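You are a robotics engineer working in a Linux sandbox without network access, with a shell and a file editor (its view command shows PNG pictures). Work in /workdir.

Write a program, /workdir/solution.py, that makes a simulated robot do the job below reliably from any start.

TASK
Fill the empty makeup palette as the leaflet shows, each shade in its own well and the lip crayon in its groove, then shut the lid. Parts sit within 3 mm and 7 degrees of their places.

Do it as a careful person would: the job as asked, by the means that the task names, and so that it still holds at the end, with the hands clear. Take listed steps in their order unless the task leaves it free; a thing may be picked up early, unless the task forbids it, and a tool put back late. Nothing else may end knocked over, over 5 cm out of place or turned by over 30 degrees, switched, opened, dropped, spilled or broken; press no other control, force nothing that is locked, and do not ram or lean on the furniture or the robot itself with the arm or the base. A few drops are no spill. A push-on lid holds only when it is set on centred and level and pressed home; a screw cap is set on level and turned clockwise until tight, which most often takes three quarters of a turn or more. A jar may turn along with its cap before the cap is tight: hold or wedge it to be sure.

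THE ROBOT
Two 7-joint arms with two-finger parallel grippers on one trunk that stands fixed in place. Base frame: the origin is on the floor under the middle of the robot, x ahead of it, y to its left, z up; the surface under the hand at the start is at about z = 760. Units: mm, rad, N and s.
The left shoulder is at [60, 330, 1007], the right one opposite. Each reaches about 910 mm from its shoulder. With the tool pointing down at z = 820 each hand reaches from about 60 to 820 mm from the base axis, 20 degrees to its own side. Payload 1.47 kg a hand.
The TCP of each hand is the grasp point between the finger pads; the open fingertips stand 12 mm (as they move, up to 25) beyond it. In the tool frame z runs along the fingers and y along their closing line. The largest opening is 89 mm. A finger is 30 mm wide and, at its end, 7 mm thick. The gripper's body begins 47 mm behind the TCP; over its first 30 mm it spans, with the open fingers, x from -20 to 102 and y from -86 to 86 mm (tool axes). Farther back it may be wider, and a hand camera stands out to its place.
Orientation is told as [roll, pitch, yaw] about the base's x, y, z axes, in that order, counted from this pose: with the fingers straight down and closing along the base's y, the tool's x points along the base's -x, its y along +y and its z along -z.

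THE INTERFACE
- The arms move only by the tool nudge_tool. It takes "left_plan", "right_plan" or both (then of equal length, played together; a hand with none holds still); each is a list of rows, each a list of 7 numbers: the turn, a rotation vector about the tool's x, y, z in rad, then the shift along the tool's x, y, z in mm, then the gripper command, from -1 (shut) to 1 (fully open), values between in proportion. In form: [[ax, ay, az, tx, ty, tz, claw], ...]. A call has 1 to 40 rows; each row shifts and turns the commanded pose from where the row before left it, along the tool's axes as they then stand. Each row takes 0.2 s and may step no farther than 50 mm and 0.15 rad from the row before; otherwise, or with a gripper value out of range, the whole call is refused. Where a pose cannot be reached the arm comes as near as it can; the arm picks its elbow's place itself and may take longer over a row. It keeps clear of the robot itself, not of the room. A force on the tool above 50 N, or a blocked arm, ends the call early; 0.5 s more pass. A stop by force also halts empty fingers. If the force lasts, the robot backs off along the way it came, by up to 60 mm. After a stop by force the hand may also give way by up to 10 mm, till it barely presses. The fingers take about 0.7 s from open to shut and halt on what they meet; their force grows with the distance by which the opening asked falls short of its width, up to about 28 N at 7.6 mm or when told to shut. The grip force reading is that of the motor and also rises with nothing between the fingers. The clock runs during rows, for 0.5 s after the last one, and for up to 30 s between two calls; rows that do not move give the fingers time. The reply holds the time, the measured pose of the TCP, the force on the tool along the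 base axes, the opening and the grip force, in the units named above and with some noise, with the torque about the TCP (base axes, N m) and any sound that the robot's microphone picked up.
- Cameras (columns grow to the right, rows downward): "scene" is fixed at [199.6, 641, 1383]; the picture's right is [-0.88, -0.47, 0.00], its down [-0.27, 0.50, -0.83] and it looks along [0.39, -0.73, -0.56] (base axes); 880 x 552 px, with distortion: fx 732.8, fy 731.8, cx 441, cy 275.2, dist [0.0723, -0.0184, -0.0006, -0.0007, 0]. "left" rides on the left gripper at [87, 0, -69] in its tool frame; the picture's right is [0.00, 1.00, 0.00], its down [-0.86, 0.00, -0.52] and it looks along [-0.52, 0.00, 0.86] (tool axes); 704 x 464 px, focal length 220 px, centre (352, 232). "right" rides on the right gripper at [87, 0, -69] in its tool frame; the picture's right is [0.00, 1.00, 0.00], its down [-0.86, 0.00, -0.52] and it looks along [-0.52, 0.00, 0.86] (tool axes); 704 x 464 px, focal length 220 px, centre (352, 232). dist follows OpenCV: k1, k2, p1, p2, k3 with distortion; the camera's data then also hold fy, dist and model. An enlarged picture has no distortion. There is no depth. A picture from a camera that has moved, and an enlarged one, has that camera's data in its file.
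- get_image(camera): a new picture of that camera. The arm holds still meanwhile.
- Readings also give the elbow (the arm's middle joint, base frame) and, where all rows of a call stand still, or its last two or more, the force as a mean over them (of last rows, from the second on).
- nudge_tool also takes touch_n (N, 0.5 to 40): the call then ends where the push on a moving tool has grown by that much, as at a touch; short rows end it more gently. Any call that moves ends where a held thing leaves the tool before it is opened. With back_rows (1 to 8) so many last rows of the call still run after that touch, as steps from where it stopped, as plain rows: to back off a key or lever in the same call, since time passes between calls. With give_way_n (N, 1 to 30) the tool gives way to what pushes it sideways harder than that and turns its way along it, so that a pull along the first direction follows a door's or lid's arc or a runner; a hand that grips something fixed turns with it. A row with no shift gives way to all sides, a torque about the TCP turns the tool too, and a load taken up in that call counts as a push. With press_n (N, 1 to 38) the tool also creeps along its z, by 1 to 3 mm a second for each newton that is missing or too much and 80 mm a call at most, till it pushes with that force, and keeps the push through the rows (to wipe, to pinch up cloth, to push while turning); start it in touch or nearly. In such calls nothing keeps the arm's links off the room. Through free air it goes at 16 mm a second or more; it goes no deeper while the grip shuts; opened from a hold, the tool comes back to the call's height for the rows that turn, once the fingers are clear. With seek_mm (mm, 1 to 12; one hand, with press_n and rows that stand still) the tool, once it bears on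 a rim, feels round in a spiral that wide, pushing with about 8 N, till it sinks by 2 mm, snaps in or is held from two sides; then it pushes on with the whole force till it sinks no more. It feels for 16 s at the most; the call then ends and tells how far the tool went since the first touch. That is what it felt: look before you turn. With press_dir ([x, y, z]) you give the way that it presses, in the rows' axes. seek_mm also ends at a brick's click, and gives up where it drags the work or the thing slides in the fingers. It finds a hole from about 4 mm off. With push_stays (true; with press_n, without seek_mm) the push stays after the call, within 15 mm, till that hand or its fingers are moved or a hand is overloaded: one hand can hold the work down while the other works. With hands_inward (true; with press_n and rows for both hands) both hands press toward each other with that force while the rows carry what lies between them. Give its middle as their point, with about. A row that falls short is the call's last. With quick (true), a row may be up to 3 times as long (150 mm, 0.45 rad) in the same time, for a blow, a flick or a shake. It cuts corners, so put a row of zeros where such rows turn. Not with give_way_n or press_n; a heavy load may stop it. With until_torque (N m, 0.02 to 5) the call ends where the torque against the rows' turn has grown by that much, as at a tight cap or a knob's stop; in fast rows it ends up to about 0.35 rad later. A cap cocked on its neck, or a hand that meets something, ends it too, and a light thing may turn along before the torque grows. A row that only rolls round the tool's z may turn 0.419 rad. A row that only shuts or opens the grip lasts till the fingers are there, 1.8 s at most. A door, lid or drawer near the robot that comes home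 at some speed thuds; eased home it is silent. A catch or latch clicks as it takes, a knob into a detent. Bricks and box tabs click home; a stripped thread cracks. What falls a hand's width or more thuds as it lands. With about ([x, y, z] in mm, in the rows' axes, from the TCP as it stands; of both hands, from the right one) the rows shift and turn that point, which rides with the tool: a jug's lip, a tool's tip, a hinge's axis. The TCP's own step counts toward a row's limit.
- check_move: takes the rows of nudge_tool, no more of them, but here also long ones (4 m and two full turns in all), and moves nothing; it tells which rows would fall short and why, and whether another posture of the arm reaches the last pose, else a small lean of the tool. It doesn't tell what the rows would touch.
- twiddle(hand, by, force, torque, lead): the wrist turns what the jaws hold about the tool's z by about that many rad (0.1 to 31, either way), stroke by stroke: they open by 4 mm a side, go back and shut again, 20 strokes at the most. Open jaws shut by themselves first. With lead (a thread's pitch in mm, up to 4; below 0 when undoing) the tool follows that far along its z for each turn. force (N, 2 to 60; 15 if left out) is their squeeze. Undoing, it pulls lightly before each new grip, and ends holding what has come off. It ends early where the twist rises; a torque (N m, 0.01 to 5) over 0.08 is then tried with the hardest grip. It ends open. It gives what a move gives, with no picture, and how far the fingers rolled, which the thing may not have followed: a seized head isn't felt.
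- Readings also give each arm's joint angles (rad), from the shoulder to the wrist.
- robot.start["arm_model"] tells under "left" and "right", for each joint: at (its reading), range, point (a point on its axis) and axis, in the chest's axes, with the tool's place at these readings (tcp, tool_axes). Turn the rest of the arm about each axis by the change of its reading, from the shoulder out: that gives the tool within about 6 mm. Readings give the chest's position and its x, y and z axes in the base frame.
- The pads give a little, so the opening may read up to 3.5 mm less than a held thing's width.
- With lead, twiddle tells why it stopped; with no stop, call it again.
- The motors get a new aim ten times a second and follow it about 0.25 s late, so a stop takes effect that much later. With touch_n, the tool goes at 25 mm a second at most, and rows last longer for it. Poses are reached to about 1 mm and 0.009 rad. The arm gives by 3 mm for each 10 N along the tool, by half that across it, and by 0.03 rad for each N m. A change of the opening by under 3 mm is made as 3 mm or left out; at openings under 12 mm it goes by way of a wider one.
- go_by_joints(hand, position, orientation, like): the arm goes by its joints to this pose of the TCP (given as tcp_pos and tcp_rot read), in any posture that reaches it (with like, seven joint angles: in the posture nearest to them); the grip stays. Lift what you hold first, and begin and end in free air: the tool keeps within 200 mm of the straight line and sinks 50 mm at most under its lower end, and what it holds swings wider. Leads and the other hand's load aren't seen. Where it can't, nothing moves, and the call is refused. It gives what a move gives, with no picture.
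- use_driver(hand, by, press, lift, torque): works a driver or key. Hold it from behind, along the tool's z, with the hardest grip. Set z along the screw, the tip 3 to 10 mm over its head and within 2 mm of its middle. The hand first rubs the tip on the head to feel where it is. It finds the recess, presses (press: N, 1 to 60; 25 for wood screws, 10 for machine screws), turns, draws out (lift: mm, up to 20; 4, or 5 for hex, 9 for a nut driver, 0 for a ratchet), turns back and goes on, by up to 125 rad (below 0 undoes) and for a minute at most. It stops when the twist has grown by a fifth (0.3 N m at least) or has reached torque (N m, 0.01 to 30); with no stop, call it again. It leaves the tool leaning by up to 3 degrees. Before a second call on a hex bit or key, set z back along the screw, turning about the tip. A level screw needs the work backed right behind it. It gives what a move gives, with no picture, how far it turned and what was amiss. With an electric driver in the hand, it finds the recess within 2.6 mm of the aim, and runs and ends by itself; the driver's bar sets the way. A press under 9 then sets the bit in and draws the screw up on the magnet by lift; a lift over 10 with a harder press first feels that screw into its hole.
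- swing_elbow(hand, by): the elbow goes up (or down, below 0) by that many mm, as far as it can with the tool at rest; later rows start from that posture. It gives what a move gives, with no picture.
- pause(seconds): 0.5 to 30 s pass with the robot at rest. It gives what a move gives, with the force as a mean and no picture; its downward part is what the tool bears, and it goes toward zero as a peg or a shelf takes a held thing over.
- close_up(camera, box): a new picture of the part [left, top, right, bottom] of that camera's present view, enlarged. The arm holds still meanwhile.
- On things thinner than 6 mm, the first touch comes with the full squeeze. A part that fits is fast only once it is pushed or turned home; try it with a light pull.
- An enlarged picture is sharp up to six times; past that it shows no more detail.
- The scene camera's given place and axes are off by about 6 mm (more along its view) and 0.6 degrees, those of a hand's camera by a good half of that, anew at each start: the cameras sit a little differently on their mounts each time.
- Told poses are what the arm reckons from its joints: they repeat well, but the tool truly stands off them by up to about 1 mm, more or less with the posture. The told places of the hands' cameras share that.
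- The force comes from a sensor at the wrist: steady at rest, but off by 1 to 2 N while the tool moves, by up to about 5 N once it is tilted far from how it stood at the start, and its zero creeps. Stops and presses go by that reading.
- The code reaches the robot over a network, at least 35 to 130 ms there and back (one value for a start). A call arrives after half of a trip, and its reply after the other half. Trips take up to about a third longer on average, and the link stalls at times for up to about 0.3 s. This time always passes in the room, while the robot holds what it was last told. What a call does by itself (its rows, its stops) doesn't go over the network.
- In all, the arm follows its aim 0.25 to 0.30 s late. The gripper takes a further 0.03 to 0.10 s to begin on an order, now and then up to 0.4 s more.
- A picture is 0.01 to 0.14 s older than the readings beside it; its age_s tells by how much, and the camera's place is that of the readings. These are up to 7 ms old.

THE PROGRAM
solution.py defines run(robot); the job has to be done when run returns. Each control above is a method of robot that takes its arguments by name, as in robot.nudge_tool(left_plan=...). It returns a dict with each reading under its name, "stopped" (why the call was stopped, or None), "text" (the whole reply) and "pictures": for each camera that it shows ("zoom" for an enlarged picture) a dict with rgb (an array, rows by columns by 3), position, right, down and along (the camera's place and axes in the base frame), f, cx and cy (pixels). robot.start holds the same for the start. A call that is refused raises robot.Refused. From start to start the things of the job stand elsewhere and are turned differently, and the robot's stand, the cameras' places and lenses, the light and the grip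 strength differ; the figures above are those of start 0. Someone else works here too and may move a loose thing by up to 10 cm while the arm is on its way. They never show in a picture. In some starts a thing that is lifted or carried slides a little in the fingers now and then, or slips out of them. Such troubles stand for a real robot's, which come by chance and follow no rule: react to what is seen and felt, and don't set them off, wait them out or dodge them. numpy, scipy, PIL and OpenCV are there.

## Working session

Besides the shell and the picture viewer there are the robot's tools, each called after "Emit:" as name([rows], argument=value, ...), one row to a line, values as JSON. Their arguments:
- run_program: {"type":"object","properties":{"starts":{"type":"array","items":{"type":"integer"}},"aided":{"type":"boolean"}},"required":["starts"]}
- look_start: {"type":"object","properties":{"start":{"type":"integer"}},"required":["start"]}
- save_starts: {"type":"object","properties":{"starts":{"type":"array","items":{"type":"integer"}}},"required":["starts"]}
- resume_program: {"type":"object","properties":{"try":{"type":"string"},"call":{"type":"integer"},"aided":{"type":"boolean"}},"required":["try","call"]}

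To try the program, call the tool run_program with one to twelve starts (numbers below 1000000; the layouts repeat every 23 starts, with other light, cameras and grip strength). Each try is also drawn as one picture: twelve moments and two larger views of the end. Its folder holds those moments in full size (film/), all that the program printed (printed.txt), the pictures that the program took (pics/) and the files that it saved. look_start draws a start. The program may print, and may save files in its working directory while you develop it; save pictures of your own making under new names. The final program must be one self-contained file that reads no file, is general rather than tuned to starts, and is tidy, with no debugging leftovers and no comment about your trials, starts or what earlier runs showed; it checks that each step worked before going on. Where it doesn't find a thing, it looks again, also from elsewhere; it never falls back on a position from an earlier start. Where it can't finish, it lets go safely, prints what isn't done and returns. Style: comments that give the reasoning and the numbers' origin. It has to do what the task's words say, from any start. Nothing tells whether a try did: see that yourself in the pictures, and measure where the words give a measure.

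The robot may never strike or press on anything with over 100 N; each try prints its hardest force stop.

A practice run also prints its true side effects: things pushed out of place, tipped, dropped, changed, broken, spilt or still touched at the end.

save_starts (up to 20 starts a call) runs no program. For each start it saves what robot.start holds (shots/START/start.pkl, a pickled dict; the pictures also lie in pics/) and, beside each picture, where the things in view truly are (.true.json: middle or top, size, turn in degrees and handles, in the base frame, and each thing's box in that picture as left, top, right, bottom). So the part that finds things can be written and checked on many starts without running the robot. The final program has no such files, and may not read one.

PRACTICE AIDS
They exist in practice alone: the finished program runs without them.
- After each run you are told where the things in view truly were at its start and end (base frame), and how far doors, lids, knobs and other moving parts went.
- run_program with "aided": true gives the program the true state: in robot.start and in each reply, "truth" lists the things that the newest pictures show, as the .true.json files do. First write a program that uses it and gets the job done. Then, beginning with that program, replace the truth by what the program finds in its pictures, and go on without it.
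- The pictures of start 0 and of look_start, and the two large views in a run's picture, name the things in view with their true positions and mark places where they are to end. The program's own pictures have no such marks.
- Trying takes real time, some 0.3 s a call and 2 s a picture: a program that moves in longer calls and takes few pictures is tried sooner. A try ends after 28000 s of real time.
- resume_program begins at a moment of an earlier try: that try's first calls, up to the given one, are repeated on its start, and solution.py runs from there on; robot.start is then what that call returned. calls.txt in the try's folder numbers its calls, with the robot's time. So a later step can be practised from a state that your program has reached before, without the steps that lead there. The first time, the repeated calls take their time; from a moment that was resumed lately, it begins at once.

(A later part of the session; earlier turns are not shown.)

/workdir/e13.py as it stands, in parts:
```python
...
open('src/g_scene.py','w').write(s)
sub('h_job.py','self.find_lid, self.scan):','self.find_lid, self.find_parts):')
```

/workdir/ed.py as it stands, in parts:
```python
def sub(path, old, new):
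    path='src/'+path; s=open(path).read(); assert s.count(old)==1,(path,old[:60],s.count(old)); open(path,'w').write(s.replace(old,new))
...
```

```bash
cd /workdir && sed -n 981,1560p solution.py
```

```text
        near = np.linalg.norm(stances[:, None, :3] - [start[:3], goal[:3]], axis=-1) < 40
        in_reach = np.isfinite(strain(hand, stances[len(stances) // 2:] if a is start else stances)).all()
        return in_reach and (room_round(stances, points, solids) >= (near * leeway).min(1)).all()

    if clear(start, goal):
        return [goal]
    vias = [end + np.r_[-back * poses_of(end)[0, :3, 2], 0, 0, 0] for end in (start, goal) for back in (40, 90, 150)]
    for share, z in itertools.product((0, 0.5, 1), (0, 880, 965)):
        base = start + share * (goal - start)
        base[2] = max(base[2], z)
        for x, y in ((60, 0), (-130, 0), *itertools.product((0, -60), (0, -90, 90)), (0, -210), (0, 210)):
            vias += [np.r_[base[:3] + (x, y, 0), start[3:] + turned * (goal - start)[3:]] for turned in (0, 1)]
    vias = np.unique(np.array(vias), axis=0)
    vias = vias[np.isfinite(strain(hand, vias)) & (room_round(vias, points, solids) > 3)]
    nodes = [start, goal, *vias]
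    table = np.array(nodes)
    lengths = np.linalg.norm((table[:, None] - table) * (1, 1, 3, 40, 40, 40), axis=-1) + 40
    lengths += 6 * np.maximum(min(start[0], goal[0]) - table[:, 0], 0)
    checked = set()
    while True:
        _, before = dijkstra(lengths, indices=0, return_predecessors=True)
        if before[1] < 0:
            return None
        way = [1]
        while way[0] != 0:
            way.insert(0, before[way[0]])
        for i, j in zip(way, way[1:]):
            if (i, j) not in checked and not clear(nodes[i], nodes[j]):
                lengths[i, j] = lengths[j, i] = np.inf
                break
            checked.add((i, j))
        else:
            return [nodes[i] for i in way[1:]]


# ---------------------------------------------------------------------------------------------
# Ways to take and to set down a part
# ---------------------------------------------------------------------------------------------

# How far the fingertips reach below a part's top. The pads need 3 mm to hold, a lean takes off up to 3 and
# errors 2; the crayon has to be held past its middle. A seated part stands only 8 mm above the deck, so
# each is let go a little above its seat.
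BITE = {"square": 8.0, "round": 8.5, "crayon": 9.5}
SPARE_OPENINGS = (12.0, 6.0)    # on the way down to a part: where there is room, and in a tight place
RELEASE_OPENING = 5.0   # on letting go: pans in the palette stand only 12 mm apart
TAKE_HOVER = 34.0       # these two carry a part's underside 8 mm or more over the others
SET_HOVER = 22.0
LEANS = (0, -0.12, 0.12, -0.24, 0.24, -0.36, 0.36, -0.5, 0.5)


def breadth(kind):
    return 2 * HALF[kind][0]


def twins(kind, pose):
    """The poses in which a part looks and fits the same."""
    if kind == "crayon":
        across = unit(np.cross(pose[:3, 1], EZ))
        pose = frame(pose[:3, 3], np.column_stack([across, pose[:3, 1], np.cross(across, pose[:3, 1])]))
        return [pose @ level(0, 0, 0, yaw) @ frame(axes=turn(roll * EY))
                for yaw in (0, np.pi) for roll in (0, -0.08, 0.08, -0.16, 0.16, -0.35, 0.35)]
    count = 4 if kind == "square" else 24
    return [pose @ level(0, 0, 0, 2 * np.pi * i / count) for i in range(count)]


def grip_on(kind, lean):
    """The tool's pose in a part's frame, closing along the part's x and leaning about it.

    Leaning outward lengthens the reach. It dips one corner of the fingertips, which then sets the
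    depth and is brought toward the part's middle.
    """
    axes = turn(lean * EX) @ turn(np.pi / 2 * EZ) @ DOWN
    tips = np.array([0, np.clip(35 * lean, -9, 9), HALF[kind][2] - BITE[kind] + 15.5 * abs(np.sin(lean))])
    return frame(tips - fingertip(breadth(kind)) * axes[:, 2], axes)


def deep_grip(kind, lean):
    """A grip at any lean, with the fingertips 2 mm short of the planes of the faces they point at."""
    axes = turn(lean * EX) @ turn(np.pi / 2 * EZ) @ DOWN
    tips = np.sign(axes[:, 2].round(3)) * (np.subtract(HALF[kind], 2) - 15.5 * np.abs(axes[:, 0]))
    return frame(tips - fingertip(breadth(kind)) * axes[:, 2], axes)


def plain_grips(kind):
    """(the least it costs, grip) for each grip on a part that lies face up."""
    return [((lean / 0.25) ** 2, grip_on(kind, lean)) for lean in LEANS]


def turning_grips(kind):
    """The same for a tumbled pan: square to each face, and aslant on each edge.

    Held on an edge, it turns by a quarter as the tool goes from a lean of 35 degrees on the camera's side
    to one of 55 on the other. Both leave 23 mm under the hand's back.
    """
    return [(0, deep_grip(kind, np.radians(90 * face + lean))) for lean in (0, 35) for face in range(4)]


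def rolled(kind, pose, quarters):
    """A pan that lies face up at this pose, after so many quarter turns in place."""
    rise = (HALF[kind][1] - HALF[kind][2]) * (quarters % 2)
    return shifted(pose, rise * EZ) @ frame(axes=turn(quarters * np.pi / 2 * EX))


def above_take(tool):
    return shifted(tool, TAKE_HOVER * tool[:3, 2] / tool[2, 2])


def above_set(tool):
    return shifted(tool, SET_HOVER * EZ)


def approach_cost(hand, tool, hover, width, solids):
    """How awkward it is to come down from `hover` to `tool`; infinite where it can't be done."""
    # Leaning farther, the hand's back would come down among the parts, or the wrist would have to flip.
    outward = tool[:2, 2] @ unit(tool[:2, 3] - SHOULDER[hand][:2])
    if tool[2, 2] > -0.55 or tool[2, 0] < -0.6 or abs(outward) > 0.62:
        return np.inf
    low, high = stance_of(hand, tool), stance_of(hand, hover)
    cost = strain(hand, [low, high]).max()
    if np.isinf(cost) or abs(low[3] - high[3]) > 1:
        return np.inf
    room = room_round(np.linspace(low, high, 4), hand_points(width), solids).min()
    return cost + np.square(low[4:] / 0.25).sum() + max(4 - room, 0) / 2 if room > 0 else np.inf


def lifted_clear(tool, kind, surface):
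    """The tool's pose, raised as far as it takes to keep the fingertips off a level surface."""
    lowest = apply(tool, hand_points(breadth(kind)))[:, 2].min()
    return shifted(tool, max(surface + 0.6 - lowest, 0) * EZ)


def holding(kind, pose, grip):
    """The tool's pose on a part. One that lies wholly or partly in a well is gripped higher up."""
    underside = apply(pose, part_points(kind))[:, 2].min()
    return lifted_clear(pose @ grip, kind, DECK if underside > BOARD + 6 else max(underside, TABLE))


def ways_to_take(hand, kind, pose, grip, opening, solids):
    """(cost, the tool's yaw, twin) of each way to take a part at `pose` with this grip."""
    ways = []
    for twin in twins(kind, pose):
        tool = holding(kind, twin, grip)
        cost = approach_cost(hand, tool, above_take(tool), opening, solids)
        ways.append((cost + 2 * (tool - twin @ grip)[2, 3], stance_of(hand, tool)[3], twin))
    return [way for way in ways if np.isfinite(way[0])]


def ways_to_set(hand, kind, pose, grip, solids):
    """The same for setting a part down, on the board or in a well."""
    ways = []
    for twin in twins(kind, pose):
        tool = holding(kind, twin, grip)
        drop = tool[2, 3] - (twin @ grip)[2, 3]
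        if drop < WELL_DEPTH - 1.5:
            cost = approach_cost(hand, tool, above_set(tool), breadth(kind) + RELEASE_OPENING, solids)
            ways.append((cost + drop / 2, stance_of(hand, tool)[3], twin))
    return [way for way in ways if np.isfinite(way[0])]


Move = collections.namedtuple("Move", "cost hand grip opening source target")
NO_MOVE = Move(np.inf, None, None, None, None, None)


def best_move(kind, source, target, solids, grips=plain_grips):
    """The easiest way for one hand to bring a part from one pose to another."""
    best = NO_MOVE
    for opening, extra in zip(np.add(SPARE_OPENINGS, breadth(kind)), (0, 4)):
        for (least, grip), hand in itertools.product(grips(kind), SIDE):
            if extra + least > best.cost:
                break
            sets = ways_to_set(hand, kind, target, grip, solids)
            takes = ways_to_take(hand, kind, source, grip, opening, solids) if sets else ()
            for take, put in itertools.product(takes, sets):
                cost = extra + take[0] + put[0] + 0.25 * abs(take[1] - put[1])
                if cost < best.cost:
                    best = Move(cost, hand, grip, opening, take[2], put[2])
    return best


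def can_take(part, solids):
    grips = turning_grips(part.kind) if part.tumbled else plain_grips(part.kind)
    return any(ways_to_take(hand, part.kind, part.pose, grip, breadth(part.kind) + SPARE_OPENINGS[-1], solids)
               for (_, grip), hand in itertools.product(grips, SIDE))


# ---------------------------------------------------------------------------------------------
# Ways to push with shut fingers
# ---------------------------------------------------------------------------------------------

def tips_of(axes, depth):
    """The lowest `depth` mm of the shut fingers, from the TCP and along the base's axes."""
    points = hand_points(0) @ axes.T
    return points[points[:, 2] < points[:, 2].min() + depth]


def on_lid(lid, across, axes, closing):
    """The tool's pose in which the shut fingers just bear on the lid, reaching 10 mm below its front edge."""
    length = LID_LENGTH + TAB_LENGTH * (closing and across == 0)    # the tab is flush with the glass
    edge = apply(lid, (-length, across, LID_THICKNESS * closing))
    normal = lid[:3, 2] if closing else -lid[:3, 2]
    tips = tips_of(axes, 10.1)
    anchor = np.r_[tips[:, :2].mean(0), tips[:, 2].min() + 10]
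    away = normal * (1, 1, 0)
    return frame(edge - anchor - away * ((tips - anchor) @ normal).min() / (away @ normal), axes)


def easiest_path(case, path_for, solids):
    """(cost, hand, stances) of the easiest path of shut fingers, which path_for(tool axes) gives as poses."""
    best = (np.inf, None, None)
    place = path_for(DOWN)[0][:3, 3]
    for lean, hand, yaw in itertools.product((0, 0.12, 0.24, 0.36, 0.48, 0.6, 0.72), SIDE, np.arange(8) * np.pi / 4):
        sideways = np.cross(unit((place - SHOULDER[hand]) * (1, 1, 0)), EZ)
        axes = turn(lean * sideways) @ turn((yaw_of(case) + yaw) * EZ) @ DOWN
        stances = np.array([stance_of(hand, pose) for pose in path_for(axes)])
        # The fingers go edge first: their broad sides have a step, under which the lid's edge would catch.
        awkward = 10 * abs(np.sin(yaw)) + (lean / 0.25) ** 2 + abs(stances[0, 3]) / 4 + crossing(hand, place) / 200
        cost = strain(hand, stances).max() + awkward
        if cost < best[0] and np.ptp(stances[:, 3]) < 1 and room_round(stances, hand_points(0), solids).min() > 0:
            best = (cost, hand, stances)
    return best


def fingertip_path(case, places, solids):
    """The same for bringing the fingertips to these places."""
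    return easiest_path(case, lambda axes: [frame(at - tips_of(axes, 0.5).mean(0), axes) for at in places], solids)


def lid_path(case, start, end, solids):
    """The same for pushing the lid from one angle to another: in its middle, or near a corner if that is far easier."""
    closing = end < start
    lids = [lid_pose(case, angle) for angle in np.linspace(start, end, int(abs(end - start) / 0.04) + 2)]

    def path_for(across, axes):
        poses = [on_lid(lid, across, axes, closing) for lid in lids]
        # The run-up is short, as there are only 45 mm between the open lid and the leaflet.
        return [shifted(poses[0], (8 if closing else -12) * case[:3, 0]), *poses]

    paths = {across: easiest_path(case, functools.partial(path_for, across), solids) for across in (0, -85, 85)}
    return paths[min(paths, key=lambda across: paths[across][0] + abs(across) / 30)]


# ---------------------------------------------------------------------------------------------
# An arm
# ---------------------------------------------------------------------------------------------

class Trouble(Exception):
    """A step didn't work out. The job looks again and tries anew."""


class Missing(Trouble):
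    """A part wasn't found in a search of the whole table, so trying again at once is of no use."""


class OutOfReach(Trouble):
    """No hand can look at this place. Nothing has moved, so a search can go on elsewhere."""


class Arm:
    def __init__(self, robot, hand):
        self.robot, self.hand, self.reply = robot, hand, robot.start
        self.aim = self.stance      # the commanded pose, from which a call's rows go on
        self.lag = np.zeros(6)      # how far it lately stayed behind its aim, on average
        self.opening = WIDEST       # as asked
        self.clicked = False
        self.part = None            # what it holds,
        self.held = None            # that part's pose in the tool's frame,
        self.taken_at = None        # and the tool's pose as it gripped
        self.mount = np.eye(4)
        self.first_view = View(robot.start["pictures"][hand], self.mount)
        self.camera = inverse(self.pose) @ self.first_view.told

    def reading(self, name):
        return self.reply[f"{self.hand}_{name}"]

    @property
    def pose(self):
        return frame(self.reading("tcp_pos"), Rotation.from_euler("xyz", self.reading("tcp_rot")).as_matrix() @ DOWN)

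    @property
    def stance(self):
        return stance_of(self.hand, self.pose, self.reading("joint angles")[6])

    @property
    def width(self):
        return self.reading("gripper_width")

    @property
    def splay(self):
        """How far the elbow is swung aside: the third joint reads 0 with the elbow on top."""
        return abs(self.reading("joint angles")[2])

    def play(self, stances, **options):
        """Go through these stances, one a row. Gives why the robot stopped early, or None."""
        for first in range(0, len(stances), 40):
            poses = poses_of([self.aim, *stances[first:first + 40]])
            steps = [inverse(a) @ b for a, b in zip(poses, poses[1:])]
            claw = 2 * self.opening / WIDEST - 1
            rows = [np.r_[turn_vector(step[:3, :3]), step[:3, 3], claw].tolist() for step in steps]
            self.reply = self.robot.nudge_tool(**{self.hand + "_plan": rows}, **options)
            self.clicked |= any("heard" in line and "click" in line for line in self.reply["text"].splitlines())
            self.aim = np.array(stances[first:first + 40][-1])
            if self.reply["stopped"] or "press_n" in options:
                self.aim, self.lag = self.stance, np.zeros(6)
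                return self.reply["stopped"]
            self.lag = (self.lag + np.clip(self.aim - self.stance, -1.5, 1.5)) / 2
        return None

    def rest(self):
        return self.play([self.aim] * 3)

    def move(self, goal, step, rest=0, **options):
        """Go straight to a stance in rows of at most `step` mm, and stay there for `rest` rows."""
        stances = between(self.aim, goal, step, np.clip(0.004 * step, 0.02, 0.135))
        return self.play([*stances[1:], *[goal] * rest], **options)

    def creep(self, pose, step, **options):
< truncated 14 characters >hort move that allows for the half millimetre by which the arm stays behind its aim."""
        return self.move(stance_of(self.hand, pose, self.reading("joint angles")[6]) + self.lag, step, **options)

    def press(self, force, offsets):
        """Push straight down while going through these level offsets, one a row."""
        stances = np.tile(self.aim, (len(offsets), 1))
        stances[:, :2] += offsets
        return self.play(stances, press_n=force, press_dir=(-self.pose[2, :3]).tolist())

    def travel(self, route, step):
        """Follow a route, halting at each corner so that it isn't cut."""
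        for goal in route:
            # An arm that sets out with its elbow aside winds its shoulder up against a stop.
            if self.splay > 0.45:
                self.reply = self.robot.swing_elbow(hand=self.hand, by=150)
            stopped = self.move(goal, step, rest=2)
            for _ in range(4):      # after a long move the elbow may still be settling
                if not stopped and np.linalg.norm((self.stance - goal)[:3]) > 2:
                    stopped = self.rest()
            if stopped:
                raise Trouble(f"the {self.hand} arm was {stopped}")
            off = self.stance - goal
            if np.linalg.norm(off[:3]) > (6 if goal[2] < 950 else 15) or np.linalg.norm(off[3:]) > 0.05:
                self.aim = self.stance
                raise Trouble(f"the {self.hand} arm fell short")

    def open_to(self, opening):
        if opening != self.opening:
            self.opening = opening
            self.play([self.aim] * 2)

    def grips(self, kind):
        """Whether the shut fingers stand at this part's breadth. The pads give by up to 3.5 mm."""
        return self.opening == 0 and abs(self.width - breadth(kind) + 1) < 3

    def pixel(self, pose, point):
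        """Where a point shows in the camera's whole picture, with the tool at this pose."""
        local = apply(inverse(pose @ self.camera @ self.mount), point)
        return local[:2] / max(local[2], 1) * self.first_view.f + self.first_view.centre

    def sees(self, pose, point):
        """Whether the picture would have room for a pan at this point: 25 pixels are about 30 mm."""
        return (np.abs(self.pixel(pose, point) - self.first_view.centre) < self.first_view.centre - 25).all()

    def look(self, point, zoom):
        """An enlarged picture round a point."""
        size = np.array(self.first_view.rgb.shape[1::-1])
        half = size / zoom / 2
        middle = np.clip(self.pixel(self.pose, point), half, size - half)
        box = np.r_[middle - half, middle + half].round().astype(int).tolist()
        return View(self.robot.close_up(camera=self.hand, box=box)["pictures"]["zoom"], self.mount)

    def fingers(self):
        """The fingers as solids, for what they hide."""
        inner, tip = self.width / 2, fingertip(self.width)
        return [Solid(self.pose, (-16, low, -45), (16, low + 14, tip), 1.5) for low in (inner, -inner - 14)]


# ---------------------------------------------------------------------------------------------
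# What is known of the table, and getting to know it
# ---------------------------------------------------------------------------------------------

HIGH = 965.0            # from here the fingertips pass 20 mm over the upright lid's tab
SAME_SHADE = 0.4        # in white light, a pan and its drawing differ by less
NEAR_ITS_PLACE = (8, 8, 0.7, 0.004, 0.004, 0.05)    # the palette slides easily, but stays level


class Scene:
    def __init__(self, robot):
        self.robot = robot
        self.arms = {hand: Arm(robot, hand) for hand in SIDE}
        self.case = self.leaflet = None
        self.lid = LID_OPEN
        self.light = None       # its colour on the table
        self.shades = None      # the shade that belongs in each well,
        self.slack = np.full(len(WELLS), SAME_SHADE)    # and how far from that its part may look
        self.loose = []         # the parts that lie about or are held
        self.seated = {}        # the part in each filled well
        self.surveyed = []      # the poses at which a tumbled pan was looked for

    def deck(self, margin=0.0, top=0.0):
        return Solid(self.case, (-CASE_HALF[0], -CASE_HALF[1], BOARD - DECK), (*CASE_HALF, top), margin)

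    def on_deck(self, part):
        return self.deck().distances(part.pose[None, :3, 3] - 7 * EZ)[0] < 16 and part.pose[2, 3] > DECK - 3

    def lid_solids(self, angle, margin):
        pose = lid_pose(self.case, angle)
        return [Solid(pose, (-LID_LENGTH, -CASE_HALF[1], 0), (0, CASE_HALF[1], LID_THICKNESS), margin),
                Solid(pose, (-LID_LENGTH - TAB_LENGTH, -TAB_HALF, 0), (-LID_LENGTH, TAB_HALF, LID_THICKNESS), margin)]

    def solids(self, without=(), margin=1.0, lid=None):
        """All that is in the way. The margins cover what isn't known of each thing and of the hand."""
        solids = [Solid(np.eye(4), (0, -900, TABLE - 50), (1200, 900, TABLE))]
        if self.case is not None:
            solids.append(self.deck(margin - 1))
            if "lid" not in without:
                solids += self.lid_solids(self.lid if lid is None else lid, margin + 3)
        if self.leaflet is not None:
            solids.append(Solid(self.leaflet, *LEAFLET_BOX, margin + 3))
        solids += [Solid.of_part(WELLS[well][0], seat_of(self.case, well), margin) for well in self.seated]
        return solids + [Solid.of_part(part.kind, part.pose, margin) for part in self.loose if part not in without]

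    def bodies(self, without=()):
        """What a loose part can't lie in. The palette reaches only up to its wells' floor."""
        table, _, *others = self.solids(without, margin=0)
        return [table, self.deck(top=-WELL_DEPTH), *others]

    def follow(self, arm, goal):
        """Go to a stance by a clear way."""
        points = hand_points(arm.opening)
        if arm.part is not None:
            points = np.vstack([hand_points(breadth(arm.part.kind)), apply(arm.held, part_points(arm.part.kind))])
        route = find_route(arm.hand, arm.aim, goal, points, self.solids(without=[arm.part], margin=4))
        if route is None:
            raise Trouble(f"there is no clear way for the {arm.hand} hand")
        arm.travel(route, 45 if arm.part is None else 30)

    def park(self, arm):
        """Put a hand high and out at its own side."""
        place = np.array([400, 440 * SIDE[arm.hand], 1020.0])
        if np.linalg.norm(arm.aim[:3] - place) > 10:
            middle = middle_yaw(arm.hand, place)
            self.follow(arm, np.r_[place, middle + np.clip(arm.aim[3] - middle, -2.6, 2.6), 0, 0])

    def go(self, arm, pose):
        """Go to a pose by a clear way, with the other hand out of it."""
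        for other in self.arms.values():
            # Only near its shoulder can an arm bring a wound-up elbow back on top.
            if other is not arm or (arm.splay > 1.3 and arm.part is None):
                self.park(other)
        self.follow(arm, stance_of(arm.hand, pose))

    def overlook(self, point, zoom, offset=(20, 0), z=HIGH, yaw=0.0, pitch=0.0, hands=tuple(SIDE)):
        """A picture of a point from about `offset` beside it. The camera rides 87 mm behind the tool."""
        options = []
        for hand, back, turned, lean in itertools.product(hands, (-50, 0, 50, 100), (0, 0.3, 0.6, 0.9), (0, 0.2, 0.4)):
            place = np.array([point[0] + offset[0] - back, point[1] + offset[1], z])
            sideways = np.cross(unit((place - SHOULDER[hand]) * (1, 1, 0)), EZ)
            axes = turn(lean * sideways) @ turn((yaw + turned) * SIDE[hand] * EZ) @ turn(pitch * EY) @ DOWN
            stance = stance_of(hand, frame(place, axes))
            # The hand stays with its camera toward the robot, so that it needn't spin between pictures.
            spin = abs(stance[3] - (yaw + turned) * SIDE[hand]) > 1
            awkward = abs(back) / 40 + turned + 4 * lean + crossing(hand, place) / 100 + 10 * spin
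            cost = strain(hand, stance)[0] + awkward + 8 * (not self.arms[hand].sees(frame(place, axes), point))
            options.append((cost, hand, stance))
        for cost, hand, stance in sorted(options, key=lambda option: option[0]):
            arm = self.arms[hand]
            if np.isfinite(cost) and room_round(stance, hand_points(arm.opening), self.solids())[0] >= AMPLE:
                self.go(arm, poses_of(stance)[0])
                return arm.look(point, zoom)
        raise OutOfReach("there is no place to look from")

    def find_case(self):
        """Find the palette anywhere on the table."""
        def views():
            if self.case is None:
                yield from (arm.first_view for arm in self.arms.values())
            else:
                yield self.overlook(self.case[:3, 3], 1.5, offset=(-20, 0), z=1000)
            for x, y in ((620, 0), (680, -120), (680, 120), (520, -120), (520, 120)):
                yield self.overlook((x, y, DECK), 1.3, offset=(-60, 0), z=1000)

        # A palette that is nearly full looks much the same from both sides, but it won't have turned far.
        angles = np.radians(np.arange(0, 360, 4))
        if self.seated:
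            angles = yaw_of(self.case) + np.radians(np.arange(-60, 61, 4))
        for view in views():
            rough = search_case(view, self.seated, angles)
            pose = fit_case(view, rough, self.seated, (20, 20, 5, 0.01, 0.01, 0.3))
            if pose is not None:
                self.case = level(*pose[:2, 3], DECK, yaw_of(pose))
                return
        raise Trouble("the palette isn't in sight")

    def track_case(self, view, filled, hiding=()):
        """The palette's pose as this close picture shows it, or None."""
        above = [part for part in self.loose if part.pose[2, 3] > DECK + 4]
        hiding = [*hiding, *(Solid.of_part(part.kind, part.pose, 1.0) for part in above)]
        pose = fit_case(view, self.case, filled, NEAR_ITS_PLACE, (8, 5, 3, 2, 1.2, 1.0), hiding)
        if pose is None:
            return None
        self.case = level(*pose[:2, 3], DECK, yaw_of(pose))
        return level(*pose[:3, 3], yaw_of(pose))

    def find_lid(self):
        """Measure how far the lid stands open. From a little to one side its frame isn't seen edge-on."""
        for offset in ((-20, -90), (-20, 90), (-90, -30), (50, 30)):
            angle = lid_angle(self.overlook(apply(self.case, (80, 0, 70)), 1.5, offset, z=1030), self.case)
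            if angle is not None:
                self.lid = angle
                return
        raise Trouble("the lid isn't seen to stand open")

    def calibrate_cameras(self):
        """Look at the palette from three places with each hand, one of them with the hand turned."""
        sightings, floors = {hand: [] for hand in SIDE}, []
        for hand, side in SIDE.items():
            for offset, z, yaw in (((-20, 130), 1000, 0), ((-20, -30), 1000, 0), ((0, 10), HIGH, 1.5),
                                   ((-40, 60), HIGH, 0.8), ((20, 60), HIGH, 1.2)):
                if len(sightings[hand]) < 3:
                    view = self.overlook(self.case[:3, 3], 2.0, (offset[0], offset[1] * side), z, yaw, hands=[hand])
                    rough = search_case(view, (), yaw_of(self.case) + np.radians((-3, 0, 3)))
                    pose = fit_case(view, rough, (), (20, 20, 10, 0.03, 0.03, 0.1))
                    if pose is not None:
                        sightings[hand].append((view.told, inverse(view.pose) @ pose))
                        floors += [view.colour(pose @ frame((x, y, -WELL_DEPTH)), 8) for _, x, y in WELLS[:10]]
            if len(sightings[hand]) < 3:
                raise Trouble("the palette isn't where it was")
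        case, mounts, worst = calibrate(sightings, self.case)
        if worst > 3:   # twice what the arms' own error explains
            raise Trouble("the palette moved between the pictures")
        self.case = case
        # The wells' floors are a warm grey: about half of their tint is the light's.
        self.light = np.sqrt(np.median(unit(np.array(floors)), axis=0))
        for hand, mount in mounts.items():
            self.arms[hand].mount = mount

    def read_leaflet(self):
        """Read the leaflet behind the palette. From high up the lid's glass doesn't mirror the table."""
        behind = self.case[:3, 3] + (170, 0, 70)
        best = None
        for hand, offset, z in (("right", (-190, -20), 1040), ("right", (-150, -70), 1060), ("left", (-190, 10), 1040),
                                ("right", (-230, -120), 1000), ("left", (-150, 90), 1080)):
            place = search_drawing(self.overlook(behind, 1.8, offset, z, pitch=-0.35, hands=[hand]), self.case)
            reading = read_drawing(self.arms[hand].look(place, 5), place)
            best = max(filter(None, (best, reading)), key=lambda found: found[0], default=None)
            if best and best[0] > 0.88:     # with less, the lid's frame covers one edge of the drawing
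                break
        if best is None:
            raise Trouble("the leaflet can't be read")
        _, self.leaflet, colours = best
        self.shades = [shade(colour * self.light) for colour in colours] + [np.zeros(2)]

    def match(self, parts, wells):
        """Share parts out among wells, all at once. Gives {well: (part, how far off its shade is)}."""
        costs = np.array([[np.square(part.shade - self.shades[well]).sum() * (0.25 if part.burnt else 1)
                           + 100 * (part.kind != WELLS[well][0]) for well in wells] for part in parts])
        pairs = zip(*linear_sum_assignment(costs.reshape(len(parts), len(wells))))
        return {wells[j]: (parts[i], np.sqrt(costs[i, j])) for i, j in pairs if costs[i, j] < 100}

    def empty_wells(self):
        return [well for well in range(len(WELLS)) if well not in self.seated]

    def allotted(self):
        """The loose part that belongs in each empty well."""
        return {well: part for well, (part, _) in self.match(self.loose, self.empty_wells()).items()}

    def wanting(self, besides=()):
        """The empty wells for which no part of the right shade is known."""
        matched = self.match([*self.loose, *besides], self.empty_wells())
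        return [well for well in self.empty_wells() if well not in matched or matched[well][1] > self.slack[well]]

    def note(self, found):
        """Add a sighting to what is known."""
        if any(np.linalg.norm(found.pose[:3, 3] - seat_of(self.case, well)[:3, 3]) < 8 for well in self.seated):
            return
        if not TABLE + 2 < found.pose[2, 3] < DECK + 30 or found.tumbled:
            return
        for part in self.loose:
            if part.kind == found.kind and (gap(part.pose, found.pose) < 14 or part.kind == "crayon"):
                part.absorb(found)
                return
        alike = [part for part in self.loose if part.kind == found.kind and part.may_be(found) and not part.tumbled]
```

```bash
cd /workdir && sed -n 1561,1880p solution.py
```

```text
        self.loose.append(found)
        for part in alike:      # it may be a known one that someone has moved, by up to 100 mm
            if gap(part.pose, found.pose) < 115 and not self.look_at(part):
                self.loose.remove(part)

    def recognise(self, part, seen):
        """Take a sighting for this part, unless it is of another shade or shows another part. Gives whether it is."""
        others = [other.pose[:3, 3] for other in (*self.loose, *self.seated.values()) if other is not part]
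        if seen is None or not seen.may_be(part) or any(np.linalg.norm(seen.pose[:3, 3] - at) < 10 for at in others):
            return False
        part.absorb(seen)
        return True

    def look_at(self, part):
        """Look at a part from above. Gives whether it still lies about there."""
        for offset in ((20, 0), (-30, 40), (70, -40)):
            view = self.overlook(part.pose[:3, 3], 3.3, offset)
            if self.recognise(part, fit_part(view, part.kind, part.pose, hiding=[self.deck()])):
                return True
        return False

    def survey(self, part):
        """Measure what may be a pan, lying any way up, from three sides. Gives whether it is one."""
        self.surveyed.append(part.pose)
        place, solids = part.pose[:3, 3], self.bodies(without=[part])
        for arm in self.arms.values():
            arm.opening = WIDEST    # shut fingers may hide it

        def hidden(offset):
            eye = apply(poses_of([*place[:2] + offset, HIGH, 0, 0, 0])[0], self.arms["left"].camera[:3, 3])
            return not in_sight(place[None], eye, self.lid_solids(self.lid, 12), 180)[0]

        offsets = sorted(((-70, 0), (60, 130), (60, -130), (-70, 130), (-70, -130)), key=hidden)[:3]
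        views = [self.overlook(place, 3.3, offset) for offset in offsets]
        _, pose = fit_tumbled(views, part.colours * len(views), part.kind, place, solids)
        # Gloss changes its colour from view to view, so it is fitted again with the colours seen there.
        colours = [view.colour(frame(pose[:3, 3]), 5) for view in views]
        score, pose = fit_tumbled(views, colours, part.kind, pose[:3, 3], solids)

        def shows_line(way):
            return any(seen and gap(seen.pose, way) < 6 for seen in (fit_part(view, part.kind, way) for view in views))

        # Its top is the face that shows the line. If none does, it is the lower one; that is checked once it is turned.
        ways = sorted((pose, pose @ frame(axes=turn(np.pi * EX))), key=lambda way: way[2, 2])
        part.pose = next(filter(shows_line, ways), ways[0])
        return score > SILHOUETTE_SEEN and sum(part.may_be(Part(part.kind, pose, c, 0)) for c in colours) >= 2

    def search_tumbled(self, kind, patches):
        """Look for a pan that shows no silver line, among pairs of (view, plain patch) that no part explains."""
        solids, known = self.bodies(), [*self.loose, *self.seated.values()]
        likely = []
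        for view, (place, _, colour) in patches:
            part = Part(kind, frame(place), colour, 0)
            explained = any(gap(part.pose, other.pose) < 20 and part.may_be(other) for other in known)
            # While a pan is missing, one of a like shade may stand in for it, so it is tried against all wells.
            if not explained and (part.burnt or len(self.wanting([part])) < len(self.wanting())):
                part.quality, part.pose = fit_tumbled([view], [colour], kind, place, solids)
                if part.quality > SILHOUETTE_SEEN:
                    likely.append(part)
        # The best come first, but places that were surveyed before give way to the others.
        likely.sort(key=lambda part: 0.1 * sum(gap(part.pose, pose) < 15 for pose in self.surveyed) - part.quality)
        chosen = []
        for part in likely:
            if len(chosen) < 8 and all(gap(part.pose, other.pose) > 15 for other in chosen):
                chosen.append(part)
        for part in chosen:
            with contextlib.suppress(OutOfReach):
                if self.survey(part):
                    self.loose.append(part)
                    return

    def scan_patch(self, middle, offset):
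        """Note the parts round a place on the table. Gives the pairs of (view, plain patch) there."""
        half = (66, 95)     # a little more than half the patches' spacing
        view = self.overlook((*middle, BOARD + 10), 3.3, offset)
        patches = plain_patches(view, middle, half)
        for pan in search_pans(view, patches):
            self.note(pan)
        rough = rough_crayon(view, middle, half) if CRAYON_WELL in self.wanting() else None
        if rough is not None:
            crayon = best_seen([fit_crayon(self.overlook(rough[:3, 3], 3.3, offset), rough)])
            if crayon is not None:
                self.note(crayon)
        return [(view, patch) for patch in patches]

    def scan(self, near=None):
        """Look for loose parts patch by patch; with `near`, nearest first and no longer than needed.

        A pan's silver line shows from about 3 pixels a mm on, which makes a patch 110 by 170 mm.
        Each round covers more ground, from other places.
        """
        rounds = (((-168, -56, 56), (-252, -84, 84, 252), (20, 0)),
                  ((-220, -110, 0, 110), (-336, -168, 0, 168, 336), (-30, 40)),
                  ((-168, -56, 56, 168), (-420, -252, -84, 84, 252, 420), (70, -40)))
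        for xs, ys, offset in rounds:
            middles = [self.case[:2, 3] + (x, y) for i, y in enumerate(ys) for x in xs[::(-1) ** i]]
            if near is not None:
                middles.sort(key=lambda middle: np.linalg.norm((middle - near[:2]) / (110, 170)))
            patches = []
            for middle in middles:
                with contextlib.suppress(OutOfReach):
                    patches += self.scan_patch(middle, offset)
                if near is not None and not self.wanting():
                    return
            for well in self.wanting():
                if near is not None and well != CRAYON_WELL and well not in self.allotted():
                    self.search_tumbled(WELLS[well][0], patches)
            if not self.wanting():
                return
            near = self.case[:3, 3] if near is None else near

    def find_parts(self):
        """The first search. It tells how far the light shifts each pan's shade, which later ones allow for."""
        self.scan()
        for well, (_, off) in self.match(self.loose, self.empty_wells()).items():
            self.slack[well] = max(SAME_SHADE, off + 0.15)


# ---------------------------------------------------------------------------------------------
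# The job
# ---------------------------------------------------------------------------------------------

IN_FINGERS = (1.0, 10, 5, 0.3, 0.02, 0.02)      # a held part can only slide and turn between the pads
IN_WELL = (3, 3, 0.5, 0.005, 0.005, 0.1)        # a seated one is level
NO_LID = -1.5   # fingers this far below a shut lid's top are halfway to the parts under it
EASY = 7.0      # a move that costs more is compared with going by way of a spot on the board
# The rows of a stir: out to a circle of radius 1, round it and back.
STIR = np.array([r * turn(i * np.pi / 8 * EZ)[:2, 0] for i, r in enumerate([0, 0.5, *[1] * 16, 0.5, 0, 0])])


def sits(kind, seat, pose):
    """Whether both ends of a part lie where they do on its well's floor. On the rim it is 6 mm higher."""
    ends = np.outer((-1, 1), EY) * HALF[kind][1] + LINE_Z * EZ
    return np.linalg.norm(apply(pose, ends) - apply(seat, ends), axis=1).max() < 2.4


class Job(Scene):
    def __init__(self, robot):
        super().__init__(robot)
        self.upset = False      # whether the last step went wrong
        self.handled = None     # the part that the last step was about
        self.why = None         # what last went wrong

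    def miss(self, part, near):
        """Forget where a part was, and search for it."""
        self.loose.remove(part)
        self.scan(near[:3, 3])

    def take(self, part, move):
        """Pick a part up. Gives False if it lies otherwise than planned for, and must be planned for anew."""
        arm, kind = self.arms[move.hand], part.kind
        self.handled, part.pose = part, move.source
        arm.opening = move.opening
        lookout = above_take(holding(kind, move.source, move.grip))
        self.go(arm, lookout)
        view = arm.look(part.pose[:3, 3], 1.8 if kind == "crayon" else 3.5)
        seen = fit_part(view, kind, part.pose, hiding=[self.deck(), *arm.fingers()])
        if self.recognise(part, seen):
            # Depth is the least sure. What lies neither in a well nor on top of something can't be above the board.
            sight, excess = part.pose[:3, 3] - view.eye, part.pose[2, 3] - BOARD - HALF[kind][2]
            if 0 < excess < 7 and not self.on_deck(part):
                part.pose = shifted(part.pose, -excess * sight / sight[2])
        elif self.look_at(part):    # the lid may hide it from the hand that is about to take it
            self.go(arm, lookout)
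        else:
            self.miss(part, part.pose)
            return False
        return np.linalg.norm((part.pose - move.source)[:3, 3]) < 8 and self.pick_up(part, move)

    def pick_up(self, part, move):
        """Come down from just above a part, grip it and lift it. Gives False if there is no room for that."""
        arm, kind = self.arms[move.hand], part.kind
        tool = holding(kind, part.pose, move.grip)
        hover = above_take(tool)
        solids = self.solids(without=[part], margin=0.3)
        if np.isinf(approach_cost(arm.hand, tool, hover, arm.opening, solids)):
            return False
        arm.creep(shifted(tool, 0.35 * (hover - tool)[:3, 3]), 10)
        arm.creep(tool, 3, touch_n=5)
        if arm.pose[2, 3] - tool[2, 3] > 3:
            raise Trouble("the fingers met something on the way down")
        arm.open_to(0)
        if not arm.grips(kind):
            arm.open_to(move.opening)
            raise Trouble("the grip missed")
        arm.part, arm.held, arm.taken_at = part, inverse(tool) @ part.pose, arm.pose
        # It is lifted straight up where there is room, so that it falls back onto its place if it slips.
        overhead = shifted(tool, TAKE_HOVER * EZ)
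        if np.isfinite(approach_cost(arm.hand, tool, overhead, breadth(kind), solids)):
            hover = overhead
        if arm.creep(hover, 12):
            raise Trouble("the part slipped out")
        return True

    def measure_over_well(self, arm, well):
        """Measure the held part and the palette in one picture. Gives the palette's pose as the arm sees it."""
        kind, pose = arm.part.kind, arm.pose @ arm.held
        view = arm.look((pose[:3, 3] + seat_of(self.case, well)[:3, 3]) / 2, 1.9 if kind == "crayon" else 2.4)
        # Next to the pads its outline may lie in deep shade or in glare; then the rest has to do.
        seen = fit_part(view, kind, pose, IN_FINGERS) or fit_part(view, kind, pose, IN_FINGERS, arm.fingers())
        if seen is None:
            raise Trouble("the part doesn't show in the fingers")
        arm.part.absorb(seen)
        arm.held = inverse(arm.pose) @ seen.pose
        if self.allotted().get(well) is not arm.part:
            raise Trouble("seen close up, the pan is of another shade")
        case = self.track_case(view, self.seated, arm.fingers())
        if case is None:
            raise Trouble("the palette isn't where it was")
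        return case

    @staticmethod
    def sink(arm, seated, lowest):
        """Lower the tool toward the pose at which its part is seated, as far as `lowest`. Gives whether it went in."""
        # Each halt on the way down tells more about how far the arm stays behind its aim.
        for height, step in ((10, 8), (5, 3), (1.5, 2)):
            if arm.creep(shifted(seated, (WELL_DEPTH + height) * EZ), step):
                raise Trouble("the part slipped out")
        arm.creep(lowest, 1.2, touch_n=3)
        # The play is hardly more than the arm's own error, so a part often lands on the rim, where the tool
        # reads 4 to 5 mm high. Stirred there, it sinks till it is on the floor or the fingertips are on the deck.
        below = seated[2, 3] + 2
        for radius in (1.2, 2.2):
            if arm.pose[2, 3] > below and arm.grips(arm.part.kind):
                arm.press(3, radius * STIR)
                below = max(below, lowest[2, 3] + 0.3)
        return arm.pose[2, 3] <= below or not arm.grips(arm.part.kind)

    def insert(self, arm, well, place):
        """Lower the held part into its well; `place` is its pose there in the palette's frame."""
        kind = arm.part.kind
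        for _ in range(3):
            hover = above_set(self.case @ place @ inverse(arm.held))
            if kind == "crayon":    # it would hide its groove from the camera, so it waits a little beside it
                hover = min((shifted(hover, aside * self.case[:3, 0]) for aside in (-16, 16)),
                            key=lambda pose: strain(arm.hand, stance_of(arm.hand, pose))[0])
            self.go(arm, hover)
            arm.rest()
            seat = self.measure_over_well(arm, well) @ place
            tool = seat @ inverse(arm.held)
            lowest = lifted_clear(tool, kind, seat[2, 3] + WELL_DEPTH - HALF[kind][2])
            width = breadth(kind) + RELEASE_OPENING
            solids = self.solids(without=[arm.part], margin=0.3)
            if (lowest[2, 3] - tool[2, 3] > WELL_DEPTH - 0.5
                    or np.isinf(approach_cost(arm.hand, shifted(lowest, EZ), above_set(lowest), width, solids))):
                raise Trouble("the part has slid too far in the fingers")
            if self.sink(arm, tool, lowest):
                return
            arm.creep(shifted(arm.pose, 12 * EZ), 6)
        raise Trouble("the part doesn't go into its well")

    @staticmethod
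    def let_go(arm):
        part = arm.part
        part.pose = arm.pose @ arm.held
        arm.open_to(breadth(part.kind) + RELEASE_OPENING)
        arm.part = None
        arm.creep(shifted(arm.pose, SET_HOVER * EZ), 10)

    def check_seat(self, part, well):
        """Count a part as seated or as loose. Seen aslant, one that stands too high shows out of place."""
        self.handled, seen = part, None
        place = seat_of(self.case, well)[:3, 3]
        inward = 1 if place[1] < 0 else -1
        for x, y in ((-90, 0), (-70, 70)) if part.kind == "crayon" else ((20, 160), (-70, -90)):
            view = self.overlook(place, 3.6, (x, y * inward))
            case = self.track_case(view, {*self.seated, well})
            if case is None:
                continue
            seat = min(twins(part.kind, seat_of(case, well)), key=lambda twin: np.abs(twin - part.pose).sum())
            # Height and tilt are less surely seen than whether the whole outline fits at the floor's height.
            for spread, least in ((IN_WELL, 2.55), (ANYHOW, WELL_SEEN)):
                seen = fit_part(view, part.kind, seat, spread, [self.deck()])
                if seen is not None and seen.quality > least and sits(part.kind, seat, seen.pose):
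                    part.absorb(seen)
                    if well not in self.seated:
                        self.loose.remove(part)
                        self.seated[well] = part
                    return
        if case is None:
            raise Trouble("the palette isn't where it was")
        if self.seated.pop(well, None):
            self.loose.append(part)
        if seen is None:
            raise Trouble("the part doesn't show in its well")
        part.absorb(seen)

    def set_down(self, arm, tool):
        """Lower the held part by touch, and let it go."""
        self.go(arm, above_set(tool))
        for force in (4, 7):    # the force reading may jump as the arm sets off
            if arm.grips(arm.part.kind) and arm.pose[2, 3] - tool[2, 3] > 3:
                arm.creep(shifted(tool, -EZ), 2.5, touch_n=force)
        self.let_go(arm)

    def free_spots(self, part, bound_for):
        """Up to 40 different poses on bare board for a part. Roomy ones near its way and the robot come first."""
        view = self.overlook(self.case[:3, 3] - (80, 0, 14), 1.15, offset=(-20, 0), z=1000)
        points, room = bare_board(view, self.case)
        spots = []
        for row, column in np.argwhere(room[::5, ::5] > (13 if part.kind == "crayon" else 24)) * 5:
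            for yaw in (0, np.pi / 4, np.pi / 2, -np.pi / 4) if part.kind == "crayon" else (0,):
                pose = level(*points[row, column, :2], BOARD + 7, yaw)
                line = apply(pose, np.outer(np.linspace(-1, 1, 7) * (HALF[part.kind][1] - HALF[part.kind][0]), EY))
                cells = np.clip(((line - points[0, 0])[:, :2] / 2).round().astype(int), 0, np.subtract(room.shape, 1))
                if room[tuple(cells.T)].min() > 13:
                    way = gap(pose, part.pose) + gap(pose, bound_for)
                    spots.append((way / 100 + (pose[0, 3] - self.case[0, 3] + abs(pose[1, 3]) / 2) / 50
                                  - min(room[row, column], 35) / 5, pose))
        chosen = []
        for _, pose in sorted(spots, key=lambda spot: spot[0]):
            if len(chosen) < 40 and all(gap(pose, c) > 25 or abs(yaw_of(pose) - yaw_of(c)) > 0.1 for c in chosen):
                chosen.append(pose)
        return chosen

    def by_way_of_a_spot(self, part, well):
        """(whole cost, first move) of setting a part on the board, from where a hand can bring it to its well."""
        seat = seat_of(self.case, well)
        now = self.solids(without=[part])
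        then = self.solids(without=[part, *filter(self.on_deck, self.loose)], lid=LID_OPEN)
```

```bash
cd /workdir && sed -n 1881,2143p solution.py
```

```text
        best = (np.inf, NO_MOVE)
        for tried, pose in enumerate(self.free_spots(part, seat)):
            if best[0] < 3 or (tried >= 10 and np.isfinite(best[0])):
                break
            second = best_move(part.kind, pose, seat, then)
            if second.cost < best[0]:
                first = best_move(part.kind, part.pose, pose, now)
                if first.cost + second.cost < best[0]:
                    best = (first.cost + second.cost, first)
        return best

    def set_aside(self, part, well, below=np.inf):
        """Move a part to a better spot on the board, if that can be done for less than a cost."""
        if part.tumbled:
            self.turn_over(part)
            return True
        cost, move = self.by_way_of_a_spot(part, well)
        if cost < below and self.take(part, move):
            self.set_down(self.arms[move.hand], move.target @ move.grip)
            if not self.look_at(part):
                raise Trouble("the part doesn't show where it was set down")
        return cost < below

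    def drag(self, part):
        """Draw a part that no grip reaches toward free room, with shut fingers on its top. It may fall over."""
        points = apply(part.pose, part_points(part.kind))
        # Its highest edge, or the middle of its upper side where that edge lies too near the lid.
        tops = [points[points[:, 2] > points[:, 2].max() - depth].mean(0) for depth in (2, 8)]
        bodies = self.bodies(without=[part])
        ways = sorted((turn(i * np.pi / 4 * EZ) @ self.case[:3, 0] * 30 for i in range(8)),
                      key=lambda way: sum(1 / max(body.distances(points + way).min(), 1) for body in bodies))
        for top, way, lid in itertools.product(tops, ways[:4], (LID_OPEN, LID_UPRIGHT)):
            _, hand, stances = fingertip_path(self.case, [top + 15 * EZ, top - 3 * EZ, top + way, top + way + 15 * EZ],
                                              self.solids(without=[part], lid=lid))
            if hand is not None:
                break
        else:
            raise Trouble("a part can't be reached")
        self.swing_lid(lid)
        arm, self.handled, self.upset = self.arms[hand], part, True
        arm.open_to(0)
        self.go(arm, poses_of(stances[0])[0])
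        arm.move(stances[1], 2, touch_n=3)
        arm.press(3, np.linspace((0, 0), way[:2], 11))
        arm.move(stances[3], 10)
        part.pose = shifted(part.pose, way)

    def place_to_roll(self, part, solids):
        """A pan's poses face up, on edge and face down on a spot where a hand can lean to both sides."""
        best = (np.inf, None)
        for tried, spot in enumerate(self.free_spots(part, part.pose)):
            if tried >= 6 and np.isfinite(best[0]):
                break
            for yaw in np.arange(8) * np.pi / 4:
                stages = [rolled(part.kind, spot @ level(0, 0, 0, yaw), quarters) for quarters in range(3)]
                cost = tried / 2
                for lower, higher in zip(stages, stages[1:]):
                    if cost < best[0]:
                        cost += best_move(part.kind, higher, lower, solids, turning_grips).cost
                if cost < best[0]:
                    best = (cost, stages)
        if best[1] is None:
            raise Trouble("there is no room to turn a pan over")
        return best[1]

    def turn_over(self, part):
        """Turn a tumbled pan face up, a quarter turn at a time."""
        self.handled = part
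        solids = self.solids(without=[part])
        stages = self.place_to_roll(part, solids)
        while stages:
            moves = [best_move(part.kind, part.pose, stage, solids, turning_grips) for stage in stages]
            left = np.argmin([move.cost + 25 * quarters for quarters, move in enumerate(moves)])
            move, stages = moves[left], stages[:left]
            if move is NO_MOVE:
                self.drag(part)
                return
            arm, part.pose = self.arms[move.hand], move.source
            arm.opening = move.opening
            self.go(arm, above_take(holding(part.kind, part.pose, move.grip)))
            if not self.pick_up(part, move):
                raise Trouble("there is no room to take a tumbled pan")
            self.set_down(arm, move.target @ move.grip)
        if not self.look_at(part) and not self.survey(part):
            raise Trouble("the pan doesn't show where it was turned")

    def fill(self, well):
        """One step toward filling a well: bring its part there, or clear the way for that."""
        allotted = self.allotted()
        if well not in allotted:
            self.scan(near=self.case[:3, 3])
            if well not in self.allotted():
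                raise Missing("its part isn't found")
            return
        part, seat = allotted[well], seat_of(self.case, well)
        for w, other in allotted.items():
            if np.linalg.norm((other.pose - seat_of(self.case, w))[:3, 3]) < 4 and not other.tumbled:
                self.check_seat(other, w)
                if w in self.seated:
                    return
        self.handled = part
        others = {w: other for w, other in allotted.items() if w != well}
        for w, other in others.items():
            if self.on_deck(other) and self.set_aside(other, w):
                return
        if not can_take(part, self.solids(without=[part], lid=LID_OPEN)):
            if can_take(part, self.solids(without=[part], lid=LID_UPRIGHT)):
                self.swing_lid(LID_UPRIGHT)     # it lies under the open lid
                blocker = well
            else:
                blocker = min(others, key=lambda w: gap(others[w].pose, part.pose), default=well)
            if gap(allotted[blocker].pose, part.pose) > 90 or not self.set_aside(allotted[blocker], blocker):
                self.drag(part)
            return
        self.swing_lid(LID_OPEN)
        move = best_move(part.kind, part.pose, seat, self.solids(without=[part]))
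        if move.cost > EASY and self.set_aside(part, well, below=move.cost - 2):
            return
        if move is NO_MOVE:
            raise Trouble("its part can't be brought to its well")
        arm, place = self.arms[move.hand], inverse(self.case) @ move.target
        if self.take(part, move):
            self.insert(arm, well, place)
            self.let_go(arm)
            self.check_seat(part, well)

    def inspect(self):
        """Look at every filled well once more: a later part or a slip may have upset it."""
        parts = dict(self.seated)
        for well, part in parts.items():
            self.check_seat(part, well)
        for well, (part, _) in self.match(list(parts.values()), list(parts)).items():
            if part is not parts[well] and well in self.seated:
                self.loose.append(self.seated.pop(well))

    def push_lid(self, to):
        """Push the lid with shut fingers along its arc, as far toward this angle as it gives way."""
        _, hand, stances = lid_path(self.case, self.lid, to, self.solids(without=["lid"]))
        if hand is None:
            raise Trouble("the lid can't be reached")
        arm = self.arms[hand]
        arm.open_to(0)
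        self.go(arm, poses_of(stances[0])[0])
        arm.play(stances[1:], touch_n=6)    # the lid takes about 2 N
        reached = np.linalg.norm((stances - arm.aim)[:, :3], axis=1).argmin()
        arm.move(stances[max(reached - 3, 0)], 10)
        self.lid += (to - self.lid) * reached / (len(stances) - 1)

    def swing_lid(self, to):
        if abs(to - self.lid) > 0.1:
            self.push_lid(to)
            self.find_lid()
            if abs(to - self.lid) > 0.1:
                raise Trouble("the lid didn't follow the fingers")

    @staticmethod
    def press_lid(arm, shut, force):
        """Come down on the lid till it clicks or bears this force. `shut` is the stance on a shut lid.

        Gives the height over that: about 1 mm if the lid is shut, 6 on the catch, below 0 with no lid there.
        """
        arm.clicked, unloaded = False, np.array(arm.reading("force"))
        arm.move(shut, 2, touch_n=2.5)
        # Each 2 mm adds 3.5 N through the arm's give. A press by force would strike the lid as the catch
        # gives way; this one eases off.
        for _ in range(25):
            height = arm.pose[2, 3] - shut[2]
            if arm.clicked or np.linalg.norm(arm.reading("force") - unloaded) > force or height < NO_LID:
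                break
            arm.move(arm.aim - np.r_[2 * EZ, 0, 0, 0], 3)
        arm.move(shut + np.r_[16 * EZ, 0, 0, 0], 6)
        return height

    def shut_lid(self):
        """Ease the lid over, press on its front edge until the catch takes, and feel whether it stays down."""
        if self.lid > LID_FALLS:
            self.push_lid(0.3)      # any farther, and the fingers would reach down to the parts
        if self.lid > LID_FALLS:
            raise Trouble("the lid doesn't give way")
        self.lid = 0.0
        spot = apply(self.case, (-CASE_HALF[0] + 8, 0, LID_THICKNESS))
        _, hand, stances = fingertip_path(self.case, [spot + 50 * EZ, spot], self.solids(without=["lid"]))
        if hand is None:
            raise Trouble("the lid can't be reached")
        arm = self.arms[hand]
        arm.open_to(0)
        self.go(arm, poses_of(stances[0])[0])
        self.press_lid(arm, stances[1], 43)     # a catch takes up to 35 N at the tab, which has more leverage
        height = self.press_lid(arm, stances[1], 3)
        arm.move(stances[0], 15)
        if height < NO_LID:
            self.lid = LID_OPEN
            raise Trouble("the lid hasn't come down")
        if height > 4.2:
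            raise Trouble("the catch hasn't taken")

    def empty_hands(self):
        """Put back what a hand still holds, and bring the hands up."""
        for arm in self.arms.values():
            if arm.part is not None and arm.grips(arm.part.kind):
                self.set_down(arm, arm.taken_at)
            elif arm.part is not None:
                arm.open_to(breadth(arm.part.kind) + RELEASE_OPENING)   # they may have caught it again as it landed
                arm.part.pose, arm.part = arm.pose @ arm.held, None
            if arm.pose[2, 3] < DECK + 30:
                arm.creep(shifted(arm.pose, SET_HOVER * EZ), 10)

    def recover(self):
        """After a step went wrong, look again at all that it may have changed."""
        self.empty_hands()
        if self.case is not None:
            self.find_case()
        if self.shades is not None and self.lid > LID_FALLS:
            self.find_lid()
        part = self.handled
        if part in self.loose:
            tumbled = part.tumbled
            part.pose = level(*part.pose[:2, 3], min(part.pose[2, 3], DECK + 7), yaw_of(part.pose))
            if not self.look_at(part) and not (tumbled and self.survey(part)):
                self.miss(part, part.pose)
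        self.upset = False

    def persist(self, step, done=lambda: True, tries=4):
        """Repeat a step until it is done. Gives whether it is."""
        for _ in range(tries):
            try:
                if self.upset:
                    self.recover()
                step()
                if done():
                    return True
            except (Trouble, self.robot.Refused) as trouble:
                self.upset, self.why = True, trouble
                if isinstance(trouble, Missing):
                    break
        return False

    def run(self):
        """Do the job. Gives what is left undone, or None."""
        for step in (self.find_case, self.calibrate_cameras, self.read_leaflet, self.find_lid, self.find_parts):
            if not self.persist(step):
                return "the palette isn't filled and its lid isn't shut"
        for _ in range(2):
            for well in self.empty_wells():
                self.persist(lambda: well in self.seated or self.fill(well), lambda: well in self.seated, tries=8)
            if self.persist(self.inspect) and not self.empty_wells():
                return None if self.persist(self.shut_lid, tries=6) else "the lid isn't shut"
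        return f"wells {self.empty_wells()} aren't filled, and the lid is left open"

    def withdraw(self):
        self.empty_hands()
        for arm in self.arms.values():
            self.park(arm)


def run(robot):
    job = Job(robot)
    undone = job.run()
    if undone:
        print(f"Not done: {undone} (the last trouble: {job.why}).")
    job.upset = False
    if not job.persist(job.withdraw):
        print("Not done: the hands aren't withdrawn.")
```

```bash
cd /workdir && python3 - <<'E'
from ed import sub
sub("h_job.py", "                below = max(below, lowest[2, 3] + 0.3)\n",
    "                below = max(below, lowest[2, 3] + 0.7)      # `lowest` keeps the tips 0.6 mm clear by the model\n")
E
grep -n "0.7)" src/h_job.py; grep -n "def lifted_clear" -A5 src/e_plan.py
```

```text
117:                below = max(below, lowest[2, 3] + 0.7)      # `lowest` keeps the tips 0.6 mm clear by the model
285:def lifted_clear(tool, kind, surface):
286-    """The tool's pose, raised as far as it takes to keep the fingertips off a level surface."""
287-    lowest = apply(tool, hand_points(breadth(kind)))[:, 2].min()
288-    return shifted(tool, max(surface + 0.6 - lowest, 0) * EZ)
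289-
290-
```

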